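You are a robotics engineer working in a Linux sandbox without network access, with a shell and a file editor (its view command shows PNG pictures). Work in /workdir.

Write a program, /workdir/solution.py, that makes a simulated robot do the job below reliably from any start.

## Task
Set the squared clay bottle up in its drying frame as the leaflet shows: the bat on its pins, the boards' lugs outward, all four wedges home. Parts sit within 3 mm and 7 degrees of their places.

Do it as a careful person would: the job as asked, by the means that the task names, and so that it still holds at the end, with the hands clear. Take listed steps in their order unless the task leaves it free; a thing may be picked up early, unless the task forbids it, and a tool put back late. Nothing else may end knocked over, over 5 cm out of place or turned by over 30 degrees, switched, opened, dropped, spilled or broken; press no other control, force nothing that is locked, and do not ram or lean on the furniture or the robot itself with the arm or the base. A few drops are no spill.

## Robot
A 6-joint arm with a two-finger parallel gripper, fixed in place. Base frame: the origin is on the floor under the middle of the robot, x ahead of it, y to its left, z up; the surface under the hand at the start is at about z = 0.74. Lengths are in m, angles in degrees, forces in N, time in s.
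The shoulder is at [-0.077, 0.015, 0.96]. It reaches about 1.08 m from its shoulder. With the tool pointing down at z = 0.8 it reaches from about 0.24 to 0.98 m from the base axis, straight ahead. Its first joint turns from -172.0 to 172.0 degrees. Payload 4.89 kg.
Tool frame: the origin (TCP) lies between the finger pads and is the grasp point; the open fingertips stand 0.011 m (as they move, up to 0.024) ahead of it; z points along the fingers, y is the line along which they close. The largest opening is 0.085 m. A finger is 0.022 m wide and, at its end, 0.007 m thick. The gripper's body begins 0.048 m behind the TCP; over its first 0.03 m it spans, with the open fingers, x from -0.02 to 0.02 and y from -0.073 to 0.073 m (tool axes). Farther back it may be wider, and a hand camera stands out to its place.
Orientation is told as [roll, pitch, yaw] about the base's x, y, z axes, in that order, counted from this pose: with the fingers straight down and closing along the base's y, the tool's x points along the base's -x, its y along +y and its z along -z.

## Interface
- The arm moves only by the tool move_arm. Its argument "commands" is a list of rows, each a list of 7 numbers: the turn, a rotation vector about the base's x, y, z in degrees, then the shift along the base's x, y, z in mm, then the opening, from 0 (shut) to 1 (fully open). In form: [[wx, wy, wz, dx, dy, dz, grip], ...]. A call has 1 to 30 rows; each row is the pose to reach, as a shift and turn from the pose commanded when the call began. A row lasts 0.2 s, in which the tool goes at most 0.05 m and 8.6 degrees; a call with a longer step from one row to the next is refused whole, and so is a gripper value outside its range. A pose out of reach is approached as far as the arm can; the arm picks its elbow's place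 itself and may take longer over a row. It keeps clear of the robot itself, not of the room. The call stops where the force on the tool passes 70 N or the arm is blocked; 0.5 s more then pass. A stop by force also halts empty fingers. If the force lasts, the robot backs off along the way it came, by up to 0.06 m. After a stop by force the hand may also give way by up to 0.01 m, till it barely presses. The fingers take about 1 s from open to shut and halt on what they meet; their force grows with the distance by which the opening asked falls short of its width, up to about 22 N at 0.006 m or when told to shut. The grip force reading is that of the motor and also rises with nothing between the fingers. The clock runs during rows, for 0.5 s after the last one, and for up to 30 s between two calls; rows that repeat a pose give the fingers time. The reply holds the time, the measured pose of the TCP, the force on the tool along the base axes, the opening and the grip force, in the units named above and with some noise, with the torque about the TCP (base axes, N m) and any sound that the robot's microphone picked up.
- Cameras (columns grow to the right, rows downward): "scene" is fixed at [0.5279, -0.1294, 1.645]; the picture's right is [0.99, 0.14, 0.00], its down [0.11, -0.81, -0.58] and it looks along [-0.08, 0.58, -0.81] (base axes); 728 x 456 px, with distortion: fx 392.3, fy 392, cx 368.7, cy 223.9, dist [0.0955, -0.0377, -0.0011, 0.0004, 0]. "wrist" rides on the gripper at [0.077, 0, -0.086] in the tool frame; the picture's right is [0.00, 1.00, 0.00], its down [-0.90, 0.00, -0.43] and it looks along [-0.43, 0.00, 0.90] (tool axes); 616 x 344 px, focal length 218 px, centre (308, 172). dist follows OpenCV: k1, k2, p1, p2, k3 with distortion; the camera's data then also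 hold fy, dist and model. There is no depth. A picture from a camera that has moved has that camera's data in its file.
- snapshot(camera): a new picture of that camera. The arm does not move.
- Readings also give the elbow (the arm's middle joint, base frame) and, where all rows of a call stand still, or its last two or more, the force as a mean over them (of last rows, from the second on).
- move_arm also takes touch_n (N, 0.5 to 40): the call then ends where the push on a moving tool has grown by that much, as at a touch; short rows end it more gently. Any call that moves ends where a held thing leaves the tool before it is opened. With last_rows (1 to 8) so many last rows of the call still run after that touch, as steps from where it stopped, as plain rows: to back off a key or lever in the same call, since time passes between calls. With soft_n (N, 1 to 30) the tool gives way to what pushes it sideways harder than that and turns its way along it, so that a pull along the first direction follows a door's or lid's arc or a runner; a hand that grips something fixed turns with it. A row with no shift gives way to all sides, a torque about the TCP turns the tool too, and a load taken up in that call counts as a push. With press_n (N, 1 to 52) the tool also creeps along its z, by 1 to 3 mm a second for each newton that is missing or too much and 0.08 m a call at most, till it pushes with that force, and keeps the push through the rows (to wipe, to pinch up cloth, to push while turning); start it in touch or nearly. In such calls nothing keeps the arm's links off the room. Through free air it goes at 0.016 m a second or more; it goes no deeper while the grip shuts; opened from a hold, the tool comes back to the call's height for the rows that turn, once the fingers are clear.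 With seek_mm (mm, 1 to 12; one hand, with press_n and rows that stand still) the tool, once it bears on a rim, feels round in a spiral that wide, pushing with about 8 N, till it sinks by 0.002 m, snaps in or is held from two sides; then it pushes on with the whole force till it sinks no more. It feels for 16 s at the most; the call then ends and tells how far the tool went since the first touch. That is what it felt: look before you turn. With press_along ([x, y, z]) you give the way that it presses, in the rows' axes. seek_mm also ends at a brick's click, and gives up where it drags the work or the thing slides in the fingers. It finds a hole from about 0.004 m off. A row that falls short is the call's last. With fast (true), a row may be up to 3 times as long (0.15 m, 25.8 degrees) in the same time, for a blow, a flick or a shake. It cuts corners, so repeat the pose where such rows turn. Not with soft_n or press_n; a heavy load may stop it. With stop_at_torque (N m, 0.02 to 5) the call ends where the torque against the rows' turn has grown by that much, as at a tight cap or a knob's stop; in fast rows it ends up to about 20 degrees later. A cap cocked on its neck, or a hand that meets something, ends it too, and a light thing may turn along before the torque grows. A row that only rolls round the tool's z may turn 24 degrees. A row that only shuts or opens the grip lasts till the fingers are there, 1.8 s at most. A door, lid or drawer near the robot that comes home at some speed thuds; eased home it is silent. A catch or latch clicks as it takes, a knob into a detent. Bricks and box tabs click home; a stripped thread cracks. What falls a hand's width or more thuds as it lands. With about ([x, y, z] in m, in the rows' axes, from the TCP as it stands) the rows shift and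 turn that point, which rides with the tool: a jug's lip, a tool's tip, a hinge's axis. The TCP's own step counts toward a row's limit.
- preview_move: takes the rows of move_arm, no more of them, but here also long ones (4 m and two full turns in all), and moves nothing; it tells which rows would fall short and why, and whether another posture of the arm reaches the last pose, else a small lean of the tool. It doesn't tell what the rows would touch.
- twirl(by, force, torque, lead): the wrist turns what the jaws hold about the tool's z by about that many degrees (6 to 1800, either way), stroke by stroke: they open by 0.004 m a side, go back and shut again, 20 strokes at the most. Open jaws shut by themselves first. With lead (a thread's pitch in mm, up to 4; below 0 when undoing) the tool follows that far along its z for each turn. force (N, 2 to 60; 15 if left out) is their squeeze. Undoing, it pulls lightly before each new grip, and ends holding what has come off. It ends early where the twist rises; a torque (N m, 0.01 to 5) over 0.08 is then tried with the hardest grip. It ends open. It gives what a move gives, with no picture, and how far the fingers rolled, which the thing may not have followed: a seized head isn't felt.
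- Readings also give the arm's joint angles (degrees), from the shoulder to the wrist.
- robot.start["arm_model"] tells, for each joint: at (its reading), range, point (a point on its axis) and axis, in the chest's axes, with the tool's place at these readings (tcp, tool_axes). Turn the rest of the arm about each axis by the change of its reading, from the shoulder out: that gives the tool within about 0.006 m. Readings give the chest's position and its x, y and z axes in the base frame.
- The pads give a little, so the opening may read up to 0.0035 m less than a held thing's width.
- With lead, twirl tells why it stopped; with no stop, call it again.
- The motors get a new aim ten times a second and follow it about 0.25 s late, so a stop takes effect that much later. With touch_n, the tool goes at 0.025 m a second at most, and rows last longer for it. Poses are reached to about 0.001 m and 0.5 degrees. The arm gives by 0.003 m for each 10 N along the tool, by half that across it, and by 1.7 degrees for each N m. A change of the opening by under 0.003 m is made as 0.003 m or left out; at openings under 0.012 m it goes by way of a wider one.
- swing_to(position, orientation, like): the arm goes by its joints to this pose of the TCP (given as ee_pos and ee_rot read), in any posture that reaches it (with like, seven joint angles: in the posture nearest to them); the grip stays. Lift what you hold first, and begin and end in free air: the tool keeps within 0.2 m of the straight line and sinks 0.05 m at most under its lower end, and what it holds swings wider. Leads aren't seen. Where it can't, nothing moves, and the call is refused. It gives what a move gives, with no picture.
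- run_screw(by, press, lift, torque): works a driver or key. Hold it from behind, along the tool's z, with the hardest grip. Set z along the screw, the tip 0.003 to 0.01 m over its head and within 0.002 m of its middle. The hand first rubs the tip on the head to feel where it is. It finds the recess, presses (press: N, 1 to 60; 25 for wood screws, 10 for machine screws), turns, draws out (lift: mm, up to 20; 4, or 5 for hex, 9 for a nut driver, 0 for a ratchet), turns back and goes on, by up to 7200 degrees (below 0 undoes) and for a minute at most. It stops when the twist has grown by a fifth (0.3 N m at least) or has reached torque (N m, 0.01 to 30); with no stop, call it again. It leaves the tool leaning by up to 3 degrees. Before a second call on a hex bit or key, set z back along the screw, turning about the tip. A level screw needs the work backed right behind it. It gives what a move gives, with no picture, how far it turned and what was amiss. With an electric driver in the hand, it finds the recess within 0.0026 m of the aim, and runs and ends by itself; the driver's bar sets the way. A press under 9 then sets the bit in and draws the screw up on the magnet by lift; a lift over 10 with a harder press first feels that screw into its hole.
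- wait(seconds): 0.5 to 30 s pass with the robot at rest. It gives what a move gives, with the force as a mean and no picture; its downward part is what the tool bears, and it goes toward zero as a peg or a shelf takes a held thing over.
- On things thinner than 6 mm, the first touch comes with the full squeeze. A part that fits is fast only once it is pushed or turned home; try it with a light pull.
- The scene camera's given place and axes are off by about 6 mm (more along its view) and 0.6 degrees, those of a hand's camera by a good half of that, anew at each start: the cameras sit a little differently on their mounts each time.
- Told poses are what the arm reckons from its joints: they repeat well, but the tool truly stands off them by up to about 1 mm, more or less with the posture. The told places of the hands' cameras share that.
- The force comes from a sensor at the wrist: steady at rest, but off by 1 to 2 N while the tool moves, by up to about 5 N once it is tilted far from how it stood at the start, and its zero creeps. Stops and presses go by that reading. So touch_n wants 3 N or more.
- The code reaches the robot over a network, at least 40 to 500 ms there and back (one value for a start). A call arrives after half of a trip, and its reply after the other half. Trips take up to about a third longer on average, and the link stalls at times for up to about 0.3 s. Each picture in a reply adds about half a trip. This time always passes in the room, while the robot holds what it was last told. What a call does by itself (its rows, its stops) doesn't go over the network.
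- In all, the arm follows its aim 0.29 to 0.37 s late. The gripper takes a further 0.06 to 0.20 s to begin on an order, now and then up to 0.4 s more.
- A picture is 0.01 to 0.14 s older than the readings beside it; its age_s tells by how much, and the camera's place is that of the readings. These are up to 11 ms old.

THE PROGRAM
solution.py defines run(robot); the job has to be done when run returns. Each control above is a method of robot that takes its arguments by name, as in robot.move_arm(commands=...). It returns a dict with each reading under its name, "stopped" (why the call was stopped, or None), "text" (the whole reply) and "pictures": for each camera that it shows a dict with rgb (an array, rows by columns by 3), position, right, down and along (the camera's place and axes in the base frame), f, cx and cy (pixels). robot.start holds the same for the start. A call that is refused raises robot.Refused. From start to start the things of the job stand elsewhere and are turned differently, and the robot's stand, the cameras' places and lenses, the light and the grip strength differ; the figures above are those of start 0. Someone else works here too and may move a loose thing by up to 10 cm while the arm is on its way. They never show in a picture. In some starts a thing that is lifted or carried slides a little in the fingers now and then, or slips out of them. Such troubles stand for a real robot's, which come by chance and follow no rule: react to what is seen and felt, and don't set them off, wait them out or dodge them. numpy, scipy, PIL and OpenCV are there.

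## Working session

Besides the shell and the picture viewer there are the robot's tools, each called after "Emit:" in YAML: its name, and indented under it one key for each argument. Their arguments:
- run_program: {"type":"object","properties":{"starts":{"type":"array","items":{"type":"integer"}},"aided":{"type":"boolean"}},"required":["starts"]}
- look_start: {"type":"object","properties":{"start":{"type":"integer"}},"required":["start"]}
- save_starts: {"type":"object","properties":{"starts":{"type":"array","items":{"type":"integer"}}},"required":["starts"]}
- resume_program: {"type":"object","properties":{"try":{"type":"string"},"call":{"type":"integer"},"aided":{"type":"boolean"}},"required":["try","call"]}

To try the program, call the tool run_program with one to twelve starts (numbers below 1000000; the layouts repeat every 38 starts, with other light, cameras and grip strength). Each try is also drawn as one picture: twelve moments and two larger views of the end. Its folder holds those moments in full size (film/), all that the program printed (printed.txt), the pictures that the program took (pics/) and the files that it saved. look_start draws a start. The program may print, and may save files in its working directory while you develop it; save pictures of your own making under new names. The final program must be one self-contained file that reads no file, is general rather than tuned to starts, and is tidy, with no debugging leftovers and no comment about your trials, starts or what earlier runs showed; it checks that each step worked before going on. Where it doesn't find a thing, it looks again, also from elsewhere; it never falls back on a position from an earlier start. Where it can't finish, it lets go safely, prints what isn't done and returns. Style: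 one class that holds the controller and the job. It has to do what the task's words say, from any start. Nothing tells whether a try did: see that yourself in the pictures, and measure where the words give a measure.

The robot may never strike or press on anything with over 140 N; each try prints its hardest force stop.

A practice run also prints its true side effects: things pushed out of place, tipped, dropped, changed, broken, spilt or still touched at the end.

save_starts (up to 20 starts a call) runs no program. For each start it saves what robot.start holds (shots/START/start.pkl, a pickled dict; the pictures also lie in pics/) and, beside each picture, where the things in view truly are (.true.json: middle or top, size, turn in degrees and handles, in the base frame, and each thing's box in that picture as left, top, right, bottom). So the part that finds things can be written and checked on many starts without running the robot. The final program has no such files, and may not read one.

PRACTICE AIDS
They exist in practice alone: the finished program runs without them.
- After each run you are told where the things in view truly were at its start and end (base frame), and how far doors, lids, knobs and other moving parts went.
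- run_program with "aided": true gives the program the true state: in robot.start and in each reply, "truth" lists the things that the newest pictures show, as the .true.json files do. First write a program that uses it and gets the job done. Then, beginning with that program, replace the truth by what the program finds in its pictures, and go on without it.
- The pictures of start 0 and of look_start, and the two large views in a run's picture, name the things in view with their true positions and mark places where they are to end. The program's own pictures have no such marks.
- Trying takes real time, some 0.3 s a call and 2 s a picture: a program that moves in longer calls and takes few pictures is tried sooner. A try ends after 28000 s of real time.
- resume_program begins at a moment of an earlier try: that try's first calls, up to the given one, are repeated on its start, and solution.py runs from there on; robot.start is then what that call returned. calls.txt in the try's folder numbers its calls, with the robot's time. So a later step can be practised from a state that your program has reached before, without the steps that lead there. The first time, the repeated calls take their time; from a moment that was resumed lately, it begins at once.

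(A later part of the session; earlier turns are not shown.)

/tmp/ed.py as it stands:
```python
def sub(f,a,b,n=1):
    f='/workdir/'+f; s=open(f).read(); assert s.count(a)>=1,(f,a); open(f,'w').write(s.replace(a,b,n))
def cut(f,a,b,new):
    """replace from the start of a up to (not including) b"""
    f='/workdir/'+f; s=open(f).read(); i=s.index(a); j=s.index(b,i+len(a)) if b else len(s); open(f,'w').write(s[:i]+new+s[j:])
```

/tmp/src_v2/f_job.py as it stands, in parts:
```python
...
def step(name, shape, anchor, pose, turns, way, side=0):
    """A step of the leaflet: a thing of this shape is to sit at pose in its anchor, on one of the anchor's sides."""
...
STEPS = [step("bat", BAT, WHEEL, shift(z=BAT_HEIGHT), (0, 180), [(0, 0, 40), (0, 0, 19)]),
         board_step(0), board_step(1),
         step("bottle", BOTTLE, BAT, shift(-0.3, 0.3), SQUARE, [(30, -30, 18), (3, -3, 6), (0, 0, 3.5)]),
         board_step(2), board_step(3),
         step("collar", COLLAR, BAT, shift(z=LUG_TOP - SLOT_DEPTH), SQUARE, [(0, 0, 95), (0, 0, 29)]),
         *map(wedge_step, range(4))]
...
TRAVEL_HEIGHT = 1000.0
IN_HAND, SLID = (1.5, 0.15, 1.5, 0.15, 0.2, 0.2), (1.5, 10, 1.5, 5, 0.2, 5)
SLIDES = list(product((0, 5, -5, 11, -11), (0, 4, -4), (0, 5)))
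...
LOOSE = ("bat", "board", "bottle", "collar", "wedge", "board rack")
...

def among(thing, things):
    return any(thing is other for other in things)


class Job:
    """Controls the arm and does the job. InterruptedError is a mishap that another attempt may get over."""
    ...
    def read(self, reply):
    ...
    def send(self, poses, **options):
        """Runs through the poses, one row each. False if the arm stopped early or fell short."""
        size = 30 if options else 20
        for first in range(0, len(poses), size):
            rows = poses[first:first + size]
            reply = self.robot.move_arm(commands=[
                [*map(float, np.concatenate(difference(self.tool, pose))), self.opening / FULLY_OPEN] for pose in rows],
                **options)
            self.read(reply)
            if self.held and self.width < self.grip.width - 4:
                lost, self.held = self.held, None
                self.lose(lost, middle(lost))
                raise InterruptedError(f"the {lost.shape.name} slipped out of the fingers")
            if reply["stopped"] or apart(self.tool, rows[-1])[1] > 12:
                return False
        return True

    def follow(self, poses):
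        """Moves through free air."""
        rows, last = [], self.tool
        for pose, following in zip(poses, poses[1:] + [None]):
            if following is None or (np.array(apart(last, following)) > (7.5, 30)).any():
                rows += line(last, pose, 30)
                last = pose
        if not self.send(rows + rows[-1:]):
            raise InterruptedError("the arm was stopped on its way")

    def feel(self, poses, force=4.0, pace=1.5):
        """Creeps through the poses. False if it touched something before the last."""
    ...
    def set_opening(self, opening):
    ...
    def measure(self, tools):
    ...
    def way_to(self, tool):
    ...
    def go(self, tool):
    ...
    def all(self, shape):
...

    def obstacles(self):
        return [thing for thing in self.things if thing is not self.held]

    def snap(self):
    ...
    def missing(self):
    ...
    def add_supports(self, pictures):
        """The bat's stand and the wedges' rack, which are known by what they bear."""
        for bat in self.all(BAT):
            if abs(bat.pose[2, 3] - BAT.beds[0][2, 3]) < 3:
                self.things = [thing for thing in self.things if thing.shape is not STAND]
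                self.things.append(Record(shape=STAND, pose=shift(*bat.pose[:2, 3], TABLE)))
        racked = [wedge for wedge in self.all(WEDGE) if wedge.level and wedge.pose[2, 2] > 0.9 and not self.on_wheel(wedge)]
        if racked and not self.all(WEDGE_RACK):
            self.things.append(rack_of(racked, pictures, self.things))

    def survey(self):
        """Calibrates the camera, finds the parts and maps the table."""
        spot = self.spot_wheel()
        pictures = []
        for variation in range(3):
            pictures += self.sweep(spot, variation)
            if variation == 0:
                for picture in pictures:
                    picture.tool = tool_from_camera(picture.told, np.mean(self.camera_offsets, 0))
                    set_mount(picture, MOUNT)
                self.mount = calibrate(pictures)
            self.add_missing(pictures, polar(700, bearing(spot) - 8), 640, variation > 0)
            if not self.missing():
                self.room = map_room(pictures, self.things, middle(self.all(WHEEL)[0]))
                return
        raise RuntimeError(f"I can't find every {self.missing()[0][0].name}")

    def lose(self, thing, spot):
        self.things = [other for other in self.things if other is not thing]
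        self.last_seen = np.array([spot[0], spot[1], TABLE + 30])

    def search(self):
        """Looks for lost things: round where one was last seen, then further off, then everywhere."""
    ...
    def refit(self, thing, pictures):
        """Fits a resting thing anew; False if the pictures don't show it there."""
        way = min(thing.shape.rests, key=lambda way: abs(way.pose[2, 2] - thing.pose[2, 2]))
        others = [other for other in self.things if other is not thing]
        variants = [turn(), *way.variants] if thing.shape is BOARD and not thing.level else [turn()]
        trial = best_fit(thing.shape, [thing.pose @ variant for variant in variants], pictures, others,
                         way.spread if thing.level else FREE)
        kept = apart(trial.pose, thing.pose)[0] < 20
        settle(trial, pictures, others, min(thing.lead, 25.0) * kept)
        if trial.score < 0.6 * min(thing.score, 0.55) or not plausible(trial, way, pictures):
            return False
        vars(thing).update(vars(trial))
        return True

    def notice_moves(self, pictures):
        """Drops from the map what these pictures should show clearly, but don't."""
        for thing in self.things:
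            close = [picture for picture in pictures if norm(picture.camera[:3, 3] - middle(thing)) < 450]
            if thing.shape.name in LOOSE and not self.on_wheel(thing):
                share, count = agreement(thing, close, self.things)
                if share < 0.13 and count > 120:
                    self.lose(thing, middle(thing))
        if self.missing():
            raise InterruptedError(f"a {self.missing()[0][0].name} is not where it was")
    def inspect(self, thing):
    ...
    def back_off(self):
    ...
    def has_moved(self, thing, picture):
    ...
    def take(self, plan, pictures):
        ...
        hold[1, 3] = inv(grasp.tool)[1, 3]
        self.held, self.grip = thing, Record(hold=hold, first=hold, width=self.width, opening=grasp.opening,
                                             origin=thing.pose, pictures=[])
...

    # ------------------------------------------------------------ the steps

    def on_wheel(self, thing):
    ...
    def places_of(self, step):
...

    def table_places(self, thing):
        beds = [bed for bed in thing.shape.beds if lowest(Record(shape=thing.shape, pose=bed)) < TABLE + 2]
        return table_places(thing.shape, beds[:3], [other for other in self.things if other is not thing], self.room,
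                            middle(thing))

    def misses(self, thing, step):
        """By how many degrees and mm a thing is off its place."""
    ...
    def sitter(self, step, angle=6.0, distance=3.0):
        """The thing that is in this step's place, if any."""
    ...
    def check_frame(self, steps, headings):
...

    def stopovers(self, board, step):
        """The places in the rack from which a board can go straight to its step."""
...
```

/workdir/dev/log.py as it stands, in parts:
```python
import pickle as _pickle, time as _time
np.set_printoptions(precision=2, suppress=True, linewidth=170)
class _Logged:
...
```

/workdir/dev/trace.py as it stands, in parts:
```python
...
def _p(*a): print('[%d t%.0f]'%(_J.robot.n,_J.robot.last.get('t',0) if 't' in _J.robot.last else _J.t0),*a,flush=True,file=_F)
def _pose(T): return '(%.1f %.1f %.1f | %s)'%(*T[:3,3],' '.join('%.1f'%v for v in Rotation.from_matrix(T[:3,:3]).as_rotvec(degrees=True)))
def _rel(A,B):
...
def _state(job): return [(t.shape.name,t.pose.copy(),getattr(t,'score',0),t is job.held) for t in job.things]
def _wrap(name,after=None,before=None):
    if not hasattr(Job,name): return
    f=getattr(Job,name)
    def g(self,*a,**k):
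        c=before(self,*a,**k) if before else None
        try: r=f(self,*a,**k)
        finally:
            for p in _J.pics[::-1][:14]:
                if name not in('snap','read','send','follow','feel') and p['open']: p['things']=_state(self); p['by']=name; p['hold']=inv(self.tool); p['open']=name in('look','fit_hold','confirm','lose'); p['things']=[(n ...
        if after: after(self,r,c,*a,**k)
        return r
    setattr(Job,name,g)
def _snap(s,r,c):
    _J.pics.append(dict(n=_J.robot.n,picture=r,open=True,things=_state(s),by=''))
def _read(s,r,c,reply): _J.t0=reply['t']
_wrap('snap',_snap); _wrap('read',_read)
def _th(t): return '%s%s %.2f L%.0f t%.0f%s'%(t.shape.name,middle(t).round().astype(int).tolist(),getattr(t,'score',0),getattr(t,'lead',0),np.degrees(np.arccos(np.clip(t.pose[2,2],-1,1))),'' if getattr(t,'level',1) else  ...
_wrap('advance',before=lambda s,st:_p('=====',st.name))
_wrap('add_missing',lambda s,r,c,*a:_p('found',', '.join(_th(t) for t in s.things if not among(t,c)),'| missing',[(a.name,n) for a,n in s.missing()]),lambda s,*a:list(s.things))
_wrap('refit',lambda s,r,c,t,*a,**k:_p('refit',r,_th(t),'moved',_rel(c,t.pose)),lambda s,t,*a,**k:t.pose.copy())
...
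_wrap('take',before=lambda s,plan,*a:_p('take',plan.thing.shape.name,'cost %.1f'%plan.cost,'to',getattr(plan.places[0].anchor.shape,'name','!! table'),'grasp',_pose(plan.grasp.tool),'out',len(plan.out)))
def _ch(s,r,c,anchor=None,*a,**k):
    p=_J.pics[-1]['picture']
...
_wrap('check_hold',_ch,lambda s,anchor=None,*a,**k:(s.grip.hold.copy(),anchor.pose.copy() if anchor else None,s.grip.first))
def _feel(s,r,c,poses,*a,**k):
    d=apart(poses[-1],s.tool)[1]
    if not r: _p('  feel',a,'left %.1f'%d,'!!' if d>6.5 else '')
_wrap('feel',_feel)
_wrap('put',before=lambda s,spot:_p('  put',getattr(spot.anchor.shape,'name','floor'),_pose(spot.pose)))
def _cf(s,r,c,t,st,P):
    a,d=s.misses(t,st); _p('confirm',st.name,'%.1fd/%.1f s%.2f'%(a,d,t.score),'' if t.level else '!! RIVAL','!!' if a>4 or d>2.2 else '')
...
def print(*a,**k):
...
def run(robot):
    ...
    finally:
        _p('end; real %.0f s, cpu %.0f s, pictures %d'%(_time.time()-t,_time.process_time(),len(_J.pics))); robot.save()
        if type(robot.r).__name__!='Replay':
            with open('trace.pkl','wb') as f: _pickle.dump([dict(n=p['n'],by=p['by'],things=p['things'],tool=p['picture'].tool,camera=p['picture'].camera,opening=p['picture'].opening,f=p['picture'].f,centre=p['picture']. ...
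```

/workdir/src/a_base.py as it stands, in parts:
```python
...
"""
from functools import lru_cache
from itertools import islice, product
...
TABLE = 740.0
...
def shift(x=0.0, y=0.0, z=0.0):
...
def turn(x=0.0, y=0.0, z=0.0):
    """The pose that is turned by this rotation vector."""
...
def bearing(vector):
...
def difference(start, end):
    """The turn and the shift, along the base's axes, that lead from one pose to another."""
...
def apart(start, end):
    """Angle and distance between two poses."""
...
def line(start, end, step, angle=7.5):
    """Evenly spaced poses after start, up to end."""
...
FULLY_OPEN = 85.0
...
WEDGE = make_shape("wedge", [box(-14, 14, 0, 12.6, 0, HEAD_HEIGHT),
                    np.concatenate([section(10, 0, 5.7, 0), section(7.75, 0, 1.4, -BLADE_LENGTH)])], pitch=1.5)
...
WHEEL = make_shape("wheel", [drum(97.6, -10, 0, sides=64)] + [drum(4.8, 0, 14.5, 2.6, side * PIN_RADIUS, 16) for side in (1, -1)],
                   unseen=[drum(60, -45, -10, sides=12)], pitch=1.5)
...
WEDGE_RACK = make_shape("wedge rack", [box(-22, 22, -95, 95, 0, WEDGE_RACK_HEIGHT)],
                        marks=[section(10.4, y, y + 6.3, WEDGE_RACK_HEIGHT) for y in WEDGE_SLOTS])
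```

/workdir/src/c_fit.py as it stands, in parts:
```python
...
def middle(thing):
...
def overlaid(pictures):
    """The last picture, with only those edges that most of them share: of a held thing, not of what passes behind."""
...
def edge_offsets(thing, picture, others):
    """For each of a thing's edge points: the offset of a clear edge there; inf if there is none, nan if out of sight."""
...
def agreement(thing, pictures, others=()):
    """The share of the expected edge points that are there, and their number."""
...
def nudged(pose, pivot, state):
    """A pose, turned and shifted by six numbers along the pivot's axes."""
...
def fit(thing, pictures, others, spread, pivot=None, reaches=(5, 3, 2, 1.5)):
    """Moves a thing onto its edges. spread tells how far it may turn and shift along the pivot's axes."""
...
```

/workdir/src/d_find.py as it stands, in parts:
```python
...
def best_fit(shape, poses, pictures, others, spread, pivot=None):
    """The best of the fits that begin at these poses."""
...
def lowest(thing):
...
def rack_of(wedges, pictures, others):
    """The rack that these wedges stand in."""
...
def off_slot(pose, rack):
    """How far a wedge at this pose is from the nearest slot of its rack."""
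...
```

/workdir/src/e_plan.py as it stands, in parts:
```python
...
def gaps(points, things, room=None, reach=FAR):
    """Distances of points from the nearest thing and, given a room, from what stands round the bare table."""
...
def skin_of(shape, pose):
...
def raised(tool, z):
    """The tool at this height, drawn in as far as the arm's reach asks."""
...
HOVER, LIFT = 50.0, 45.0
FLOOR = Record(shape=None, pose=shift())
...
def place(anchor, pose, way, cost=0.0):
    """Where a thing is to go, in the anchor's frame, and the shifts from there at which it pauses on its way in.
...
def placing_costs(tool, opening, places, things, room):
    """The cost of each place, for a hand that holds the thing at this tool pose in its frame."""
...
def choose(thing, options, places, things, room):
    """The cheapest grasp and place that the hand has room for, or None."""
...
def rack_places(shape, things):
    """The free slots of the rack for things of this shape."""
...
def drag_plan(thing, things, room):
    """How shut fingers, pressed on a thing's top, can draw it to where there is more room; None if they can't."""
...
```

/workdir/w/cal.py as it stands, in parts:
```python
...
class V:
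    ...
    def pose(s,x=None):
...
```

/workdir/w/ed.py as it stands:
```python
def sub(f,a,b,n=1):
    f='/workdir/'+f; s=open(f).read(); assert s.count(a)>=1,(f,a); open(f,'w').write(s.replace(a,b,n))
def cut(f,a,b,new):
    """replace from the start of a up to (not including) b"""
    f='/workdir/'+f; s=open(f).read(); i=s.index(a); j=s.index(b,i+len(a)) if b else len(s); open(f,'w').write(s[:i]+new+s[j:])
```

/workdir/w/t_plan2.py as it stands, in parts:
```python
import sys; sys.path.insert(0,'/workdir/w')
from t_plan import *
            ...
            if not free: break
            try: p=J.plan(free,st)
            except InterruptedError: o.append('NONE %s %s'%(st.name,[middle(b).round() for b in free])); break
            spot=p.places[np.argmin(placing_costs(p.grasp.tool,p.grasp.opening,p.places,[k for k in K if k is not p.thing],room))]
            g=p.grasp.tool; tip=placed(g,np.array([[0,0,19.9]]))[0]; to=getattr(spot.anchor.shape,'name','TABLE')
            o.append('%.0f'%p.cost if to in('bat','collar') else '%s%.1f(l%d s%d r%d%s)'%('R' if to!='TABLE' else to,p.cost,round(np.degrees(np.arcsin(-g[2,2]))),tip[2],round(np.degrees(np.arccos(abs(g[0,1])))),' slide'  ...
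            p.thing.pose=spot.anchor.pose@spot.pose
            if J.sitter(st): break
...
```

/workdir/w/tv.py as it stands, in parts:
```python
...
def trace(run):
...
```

```bash
cd /workdir && python - <<'E'
import sys; sys.path.insert(0,'/workdir/w')
from ed import *
F='src/f_job.py'
cut(F,'IN_HAND, SLID =','def among(','''IN_HAND, SLID = (1.5, 0.15, 1.5, 0.15, 0.2, 0.2), (1.5, 6, 1.5, 4, 0.2, 5)
SLIDES = list(product((0, 4, -4, 9, -9), (0, 4, -4), (0, 5, 10)))
HOPS = [(0, 0), (0, 2), (0, -2), (2, 0), (-2, 0), (0, 4.5), (0, -4.5), (4, 0), (-4, 0), (0, 7), (0, -7)]
SEATED, STILL = (0.1, 0.1, 0.5, 0.5, 0.5, 0.15), (0.01, 0.01, 0.1, 0.2, 0.2, 0.02)
PARTS, RACKS = ("bat", "board", "bottle", "collar", "wedge"), ("board rack", "wedge rack")
MOST_MOVES, MOST_MISHAPS = 80, 8


''')
cut(F,'            reply = self.robot.move_arm(commands=[','            self.read(reply)','''            commands = [[*map(float, np.concatenate(difference(self.tool, pose))), self.opening / FULLY_OPEN] for pose in rows]
            try:
                reply = self.robot.move_arm(commands=commands, **options)
            except self.robot.Refused as refusal:
                raise InterruptedError("a move was refused") from refusal
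''')
sub(F,'''        if not self.send(rows + rows[-1:]):
''','''        if not self.send(rows + rows[-1:]):
            self.send(line(self.tool, raised(self.tool, self.tool[2, 3] + 40), 10))
''')
cut(F,'        racked = [wedge','    def survey(','''        racked = [wedge for wedge in self.all(WEDGE) if wedge.level and wedge.pose[2, 2] > 0.9 and not self.on_wheel(wedge)]
        if racked and not any(off_slot(racked[-1].pose, rack) < 17 for rack in self.all(WEDGE_RACK)):
            self.things = [thing for thing in self.things if thing.shape is not WEDGE_RACK]
            self.things.append(rack_of(racked[::-1], pictures, self.things))
        for wedge, rack in product(racked, self.all(WEDGE_RACK)):
            wedge.pose = min((wedge.pose @ flip for flip in WEDGE.flips), key=lambda pose: off_slot(pose, rack))

''')
sub(F,'thing.shape.name in LOOSE and','thing.shape.name in PARTS + RACKS and')
cut(F,'        self.held, self.grip = thing, Record(','    # ------------------------------------------------------------ the steps','''        self.held = thing
        self.grip = Record(hold=hold, width=self.width, opening=grasp.opening, origin=thing.pose, edges=None, slid=False)
        ends = [self.tool] + [shift(*way) @ self.tool for way in plan.out]
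        self.follow([pose for start, end in zip(ends, ends[1:]) for pose in line(start, end, 8)])

    def fit_hold(self, picture, slides, spread):
        pivot = picture.tool @ shift(z=12)
        starts = [nudged(picture.tool @ self.grip.hold, pivot, (0, swing, 0, aside, 0, sag)) for swing, aside, sag in slides]
        return best_fit(self.held.shape, starts, [picture], self.obstacles(), spread, pivot)

    def measure_hold(self, spot):
        """Sees how the thing sits in the fingers, against three backgrounds."""
        axes = turn(z=bearing((spot.anchor.pose @ spot.pose)[:, 0]))[:3, :3]
        tours = [[shift(*axes @ (side * aside, aside, rise)) @ self.tool for aside in (-7, 7, 0)]
                 for rise in (0, 15, 40) for side in (1, -1)]
        found = self.measure(tours)
        pictures = []
        for tool in tours[np.minimum(np.minimum(found.gap, found.height).min(1), 8.0).argmax()]:
            self.follow([tool])
            pictures.append(self.snap())
        picture = overlaid(pictures)
        same, slid = self.fit_hold(picture, [(0, 0, 0)], IN_HAND), self.fit_hold(picture, SLIDES, SLID)
        best = slid if slid.score > same.score + (0.0 if self.grip.slid else 0.06) else same
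        self.grip.hold, self.held.pose = inv(picture.tool) @ best.pose, best.pose
        self.grip.edges, self.grip.slid = edge_offsets(best, picture, self.obstacles()), False
        self.check_anchor(spot.anchor, pictures[-1])

    def check_anchor(self, anchor, picture):
        if anchor is FLOOR or anchor.shape is WHEEL:
            return
        fit(anchor, [picture], self.things, STILL, reaches=(3, 2, 1.5))
        share, count = agreement(anchor, [picture], self.things)
        if anchor.shape.name in RACKS and share < 0.2 and count > 60:
            self.lose(anchor, middle(anchor))
            raise InterruptedError(f"the {anchor.shape.name} has been moved")

    def edges_kept(self, picture):
        """The share of the held thing's edges that are just where they were when it was measured."""
        held = Record(shape=self.held.shape, pose=picture.tool @ self.grip.hold)
        before, now = self.grip.edges, edge_offsets(held, picture, self.obstacles())
        both = np.isfinite(before) & ~np.isnan(now)
        return ((np.abs(now[both] - before[both]) < 0.6).sum() + 3) / (both.sum() + 3)

    def short_of(self, spot):
        return (self.held.pose - spot.anchor.pose @ spot.pose)[2, 3]

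    def tool_for(self, spot, pose, x=0.0, y=0.0, z=0.0):
        """The tool pose that brings the held thing to a pose at this spot, shifted along the spot's level axes."""
        axes = turn(z=bearing(pose[:, 0]))[:3, :3]
        return spot.anchor.pose @ shift(*axes @ (x, y, z)) @ pose @ inv(self.grip.hold)

    def insert(self, spot, hops):
        """Brings the held thing to the entry and feels it home, trying each hop aside. If it fails, it draws back."""
        def lifted(extra=0.0):
            return shift(z=max(0.0, entry - self.short_of(spot)) + extra) @ self.tool

        entry = (spot.way[-1] - spot.pose)[2, 3]
        self.feel([self.tool_for(spot, pose) for pose in spot.way], pace=3.0)
        picture = self.snap()
        self.grip.slid = self.edges_kept(picture) < 0.5
        if not self.grip.slid:
            self.check_anchor(spot.anchor, picture)
            for x, y in hops:
                self.feel([lifted(), self.tool_for(spot, spot.way[-1], x, y)], 6.0)
                self.feel([self.tool_for(spot, spot.pose, x, y, -4)], pace=1.2)
                if spot.anchor is FLOOR:
                    return True
                if self.short_of(spot) < max(entry - 11, 4.0):
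                    if self.short_of(spot) > 1.8 and entry > 11:
                        self.feel([self.tool_for(spot, spot.pose, x / 2, y / 2, -5)], 14.0, 1.2)
                    return True
        self.follow(line(self.tool, lifted(8), 8) + line(lifted(8), self.tool_for(spot, spot.way[0], z=8), 8))
        return False

    def let_go(self):
        self.held = None
        self.set_opening(self.grip.opening)
        self.back_off()

    def put(self, places):
        """Puts the held thing in the best of these places."""
        costs = placing_costs(inv(self.grip.hold), self.grip.opening, places, self.obstacles(), self.room) if places else []
        if min(costs, default=np.inf) == np.inf:
            raise InterruptedError(f"the {self.held.shape.name} sits too badly in the fingers")
        spot = places[np.argmin(costs)]
        self.go(self.tool_for(spot, spot.way[0]))
        for count in (1, 3, 5, len(HOPS)):
            self.measure_hold(spot)
            if self.insert(spot, HOPS[:count]):
                self.held.pose, self.held.level = spot.anchor.pose @ spot.pose, True
                return self.let_go()
        raise InterruptedError(f"the {self.held.shape.name} doesn't go in")

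    def set_aside(self, attempt):
        """Puts the held thing down: in a rack, on the table or where it came from; at last, just as it is held."""
        places = self.table_places(self.held)
        if attempt == 0:
            for spot in places:
                spot.cost += 6
            places += rack_places(self.held.shape, self.obstacles())
            if self.held.shape.name in ("bat", "bottle", "collar"):
                places.append(place(FLOOR, self.grip.origin, [(0, 0, LIFT), (0, 0, 10)], 3.0))
        if attempt < 2:
            return self.put(places)
        for spot in places[:1]:
            way = (middle(Record(shape=self.held.shape, pose=spot.pose)) - middle(self.held)) * [1, 1, 0]
            self.follow(self.way_to(shift(*way) @ self.tool) or [self.tool])
        self.feel([shift(z=TABLE - 8 - lowest(self.held)) @ self.tool], pace=2.0)
        self.lose(self.held, middle(self.held))
        self.let_go()

    def drag(self, plan):
        self.set_opening(0)
        self.go(shift(z=30) @ plan.tool)
        if not self.has_moved(plan.thing, self.snap()):
            self.feel([shift(z=-5) @ plan.tool], pace=1.5)
            pressed = shift(z=-2) @ self.tool
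            self.feel([pressed, shift(*plan.way) @ pressed], 25.0, 6.0)
            self.follow(line(self.tool, shift(z=30) @ self.tool, 10))
        self.lose(plan.thing, self.tool[:3, 3])

''')
cut(F,'    def table_places(self, thing):','    def misses(','''    def table_places(self, thing):
        return table_places(thing.shape, self.others(thing), self.room, middle(thing))

''')
sub(F,'''    def obstacles(self):
        return [thing for thing in self.things if thing is not self.held]
''','''    def others(self, thing):
        return [other for other in self.things if other is not thing]

    def obstacles(self):
        return self.others(self.held)
''')
s=open(F).read()
s=s.replace("        self.things = [other for other in self.things if other is not thing]\n        self.last_seen","        self.things = self.others(thing)\n        self.last_seen")
s=s.replace("others = [other for other in self.things if other is not thing]","others = self.others(thing)")
open(F,'w').write(s)
cut(F,'    def stopovers(',None,'''    def stopovers(self, thing, step):
        """The places in a rack from which a thing can go straight to its step."""
        others, places = self.others(thing), []
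        for spot in rack_places(thing.shape, others):
            stood = Record(shape=thing.shape, pose=spot.anchor.pose @ spot.pose)
            onward = choose(stood, thing.shape.grasps, self.places_of(step), others, self.room)
            if onward:
                spot.cost = max(0.0, onward.cost - 4)
                places.append(spot)
        return places

    def best_plan(self, things, places_for, any_grasp=True):
        plans = []
        for thing in things:
            places = places_for(thing)
            for options in [thing.shape.grasps] + thing.shape.other_grasps * any_grasp:
                plans.append(choose(thing, options, places, self.things, self.room))
        return min(filter(None, plans), key=lambda plan: plan.cost, default=None)

    def plan(self, things, step):
        """Takes one of the things to its place or, failing that, to where it can be taken better; or None."""
        plan = self.best_plan(things, lambda thing: self.places_of(step), False)
        if plan:
            return plan
        plan = self.best_plan(things, lambda thing: self.stopovers(thing, step))
        if plan is None or plan.cost > 5:
            detour = self.best_plan(things, self.table_places)
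            if detour and (plan is None or detour.cost + 2 < plan.cost):
                return detour
        return plan

    def make_room(self, thing):
        """Draws a thing that can't be taken to a better spot, or moves a neighbour out of the way."""
        def gap_to(other):
            return gaps(skin_of(thing.shape, thing.pose), [other], reach=70.0).min()

        plan = drag_plan(thing, self.things, self.room) if thing.shape.name in ("board", "wedge") else None
        if plan:
            return self.drag(plan)
        for other in sorted(self.others(thing), key=gap_to):
            if other.shape.name in PARTS and gap_to(other) < 70 and not self.on_wheel(other):
                pictures = self.inspect(other)
                plan = self.best_plan([other], self.table_places)
                if plan:
                    self.take(plan, pictures)
                    return self.put(plan.places)
        raise InterruptedError(f"there is no room to take the {thing.shape.name}")

    def advance(self, step):
        """Does the next move towards a step. What lies on the frame out of place goes first."""
        done = [self.sitter(other) for other in STEPS]
        free = [thing for thing in self.all(step.shape) if not among(thing, done)]
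        free = [thing for thing in free if self.on_wheel(thing)] or free
        plan = len(free) > 1 and self.plan(free, step)
        thing = plan.thing if plan else free[0]
        pictures = self.inspect(thing)
        if self.sitter(step):
            return None
        plan = self.plan([thing], step)
        if plan is None:
            return self.make_room(thing)
        self.take(plan, pictures)
        self.put(plan.places)
        return self.check_frame([step], (-50, 50)) if self.on_wheel(thing) else None

    def undone(self):
        return [step for step in STEPS if not self.sitter(step)]

    def work(self):
        self.survey()
        checked, mishaps, failed_puts = False, 0, 0
        for _ in range(MOST_MOVES):
            try:
                if self.held:
                    failed_puts += 1
                    self.set_aside(failed_puts - 1)
                elif self.missing():
                    self.search()
                elif self.undone():
                    checked, failed_puts = False, 0
                    self.advance(self.undone()[0])
                    mishaps = 0
                elif not checked:
                    self.check_frame(STEPS, (-125, -45, 45, 125))
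                    checked = True
                else:
                    return
            except InterruptedError as mishap:
                mishaps += 1
                if mishaps > MOST_MISHAPS:
                    raise RuntimeError(str(mishap)) from mishap
                print(f"Trying again: {mishap}.")
        raise RuntimeError("too much has gone wrong")

    def finish(self):
        """Leaves the hand empty and clear of the work."""
        for attempt in range(3):
            with suppress(InterruptedError):
                if self.held:
                    self.set_aside(attempt)
        with suppress(InterruptedError):
            self.follow(line(self.tool, raised(self.tool, max(self.tool[2, 3], 1080.0)), 20))


def run(robot):
    job = Job(robot)
    try:
        job.work()
        print("The drying frame is set up.")
    except (RuntimeError, InterruptedError) as trouble:
        print(f"Giving up: {trouble}. Not done: {', '.join(step.name for step in job.undone()) or 'the last check'}.")
    job.finish()
''')
sub('src/a_base.py','from functools import lru_cache','from contextlib import suppress\nfrom functools import lru_cache')
# ---- trace
T='dev/trace.py'
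cut(T,"def _wrap(","def _read(",'''def _wrap(name,after=None,before=None):
    if not hasattr(Job,name): return
    f=getattr(Job,name)
    def g(self,*a,**k):
        c=before(self,*a,**k) if before else None
        try: r=f(self,*a,**k)
        finally:
            for p in _J.pics[::-1][:14]:
                if name not in('snap','read','send','follow','feel') and p['open']:
                    p['by']=name; p['open']=name in('look','fit_hold','confirm','lose')
                    if 'picture' in p: p['tool'],p['camera']=p['picture'].tool,p['picture'].camera
                    p['things']=[(n,p['tool']@self.grip.hold if h else T,sc,h) for n,T,sc,h in _state(self)]
                    if not p['open']: p.pop('picture',None)
        if after: after(self,r,c,*a,**k)
        return r
    setattr(Job,name,g)
def _snap(s,r,c):
    _J.pics.append(dict(n=_J.robot.n,picture=r,open=True,things=_state(s),by='',tool=r.tool,camera=r.camera,opening=r.opening))
''')
cut(T,"def _ch(","def _feel(",'''def _tip(s,a,b):
    d=inv(shift(z=12))@b@inv(a)@shift(z=12); return _pose(d)
def _mh(s,r,c,spot):
    same,slid=_J.fits[-2:]; ch=apart(same.pose,s.held.pose)[1]>1e-6
    _p('  hold same %.2f slid %.2f'%(same.score,slid.score),_rel(same.pose,slid.pose),'chg',_rel(c,s.grip.hold),'w%.1f'%s.width,'!! SLID' if ch else ''); _J.fits=[]
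_J.fits=[]
_wrap('fit_hold',lambda s,r,c,*a:_J.fits.append(r))
_wrap('measure_hold',_mh,lambda s,*a:s.grip.hold.copy())
_wrap('edges_kept',lambda s,r,c,p:_p('  kept %.2f of %d'%(r,np.isfinite(s.grip.edges).sum()),'!!' if r<.65 else ''))
_wrap('check_anchor',lambda s,r,c,a,p:_p('  anchor %.2f n%d'%agreement(a,[p],s.things),'%.1fd/%.1f'%apart(c,a.pose),'!!') if a.shape and a.shape is not WHEEL and (apart(c,a.pose)[1]>1.2 or agreement(a,[p],s.things)[0]<.35) else None,lambda s,a,p:a.pose.copy())
_wrap('insert',lambda s,r,c,spot,h:_p('  insert',getattr(spot.anchor.shape,'name','floor'),len(h),r,'short %.1f'%s.short_of(spot),'' if r else '!!'))
_wrap('drag',lambda s,r,c,p:_p('!! dragged',s.tool[:3,3].round(),s.force),lambda s,p:_p('!! drag',_th(p.thing),p.way.round(),_pose(p.tool)))
_wrap('make_room',before=lambda s,t:_p('!! make room',_th(t)))
''')
sub(T,"_wrap('put',before=lambda s,spot:_p('  put',getattr(spot.anchor.shape,'name','floor'),_pose(spot.pose)))\n","")
sub(T,"    if not r: _p('  feel',a,'left %.1f'%d,'!!' if d>6.5 else '')","    if not r and (d>5.5 or a): _p('  feel',a,'left %.1f'%d,'!!' if d>6.5 else '')")
cut(T,"_pickle.dump([dict(n=p['n']",None,"_pickle.dump([{k:p[k] for k in('n','by','things','tool','camera','opening')} for p in _J.pics],f)\n")
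sub(T,"pictures %d'%(_time.time()-t,_time.process_time(),len(_J.pics)))","pictures %d, MB %d'%(_time.time()-t,_time.process_time(),len(_J.pics),__import__('resource').getrusage(0).ru_maxrss//1024))")
sub('dev/log.py',"np.set_printoptions","cv2.setNumThreads(1)\nnp.set_printoptions")
sub('w/t_plan2.py',"""            try: p=J.plan(free,st)
            except InterruptedError: o.append('NONE %s %s'%(st.name,[middle(b).round() for b in free])); break
""","""            p=J.plan(free,st)
            if p is None:
                p=drag_plan(free[0],K,room)
                if p: o.append('DRAG%s lean %.0f'%(p.way.round(),np.degrees(np.arccos(-p.tool[2,2])))); p.thing.pose=shift(*p.way)@p.thing.pose; continue
                o.append('NONE %s %s'%(st.name,[middle(b).round() for b in free])); break
""")
E
python build.py log trace && time python -c "
import sys,time; sys.path.insert(0,'w'); t=time.time(); import sol; print(time.time()-t,[[len(o) for o in s.other_grasps] for s in (sol.BOARD,sol.WEDGE,sol.BOTTLE)])" && timeout 500 python w/t_plan2.py 24 30 14
```

```text
1773 lines
1.4832255840301514 [[1702], [288, 192], [72]]
24 20 R1.0(l35 s86 r0) 2 TABLE3.8(l-20 s86 r0) R0.9(l45 s86 r0) 4 1 TABLE7.1(l12 s38 r0 slide) R1.2(l25 s86 r0) 4 DRAG[-75. -27.   0.] lean 42 R5.8(l25 s56 r7) 4 2 3 3 4 4
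30 22 R5.0(l45 s56 r7) 3 TABLE3.6(l-20 s86 r0) R1.5(l45 s86 r0) 4 1 R5.5(l25 s56 r7) 4 R7.4(l25 s38 r7) 4 2 3 5 3 3
14 11 R1.2(l45 s100 r0) 2 R1.5(l45 s86 r0) 4 1 R6.5(l25 s100 r7) 4 TABLE5.2(l-20 s86 r0) R1.4(l35 s86 r0) 4 2 3 4 3 3
real	0m1.623s
user	0m1.408s
sys	0m0.216s
```

```bash
cd /workdir && wc -l src/*.py && ls runs | tail -30 && free -m
```

```text
  271 src/a_base.py
  129 src/b_camera.py
  135 src/c_fit.py
  290 src/d_find.py
  258 src/e_plan.py
  593 src/f_job.py
 1676 total
011_start11
011_start12
011_start14
011_start15
011_start18
011_start19
011_start2
011_start20
011_start4
011_start5
011_start9
012_start18
013_start18
014_start18
015_start18
016_start0
016_start2
016_start7
017_start11
017_start14
017_start15
017_start16
017_start19
017_start2
017_start24
017_start25
017_start30
017_start4
017_start6
017_start9
               total        used        free      shared  buff/cache   available
Mem:            3984         334        3596          13         277        3650
Swap:              0           0           0
```

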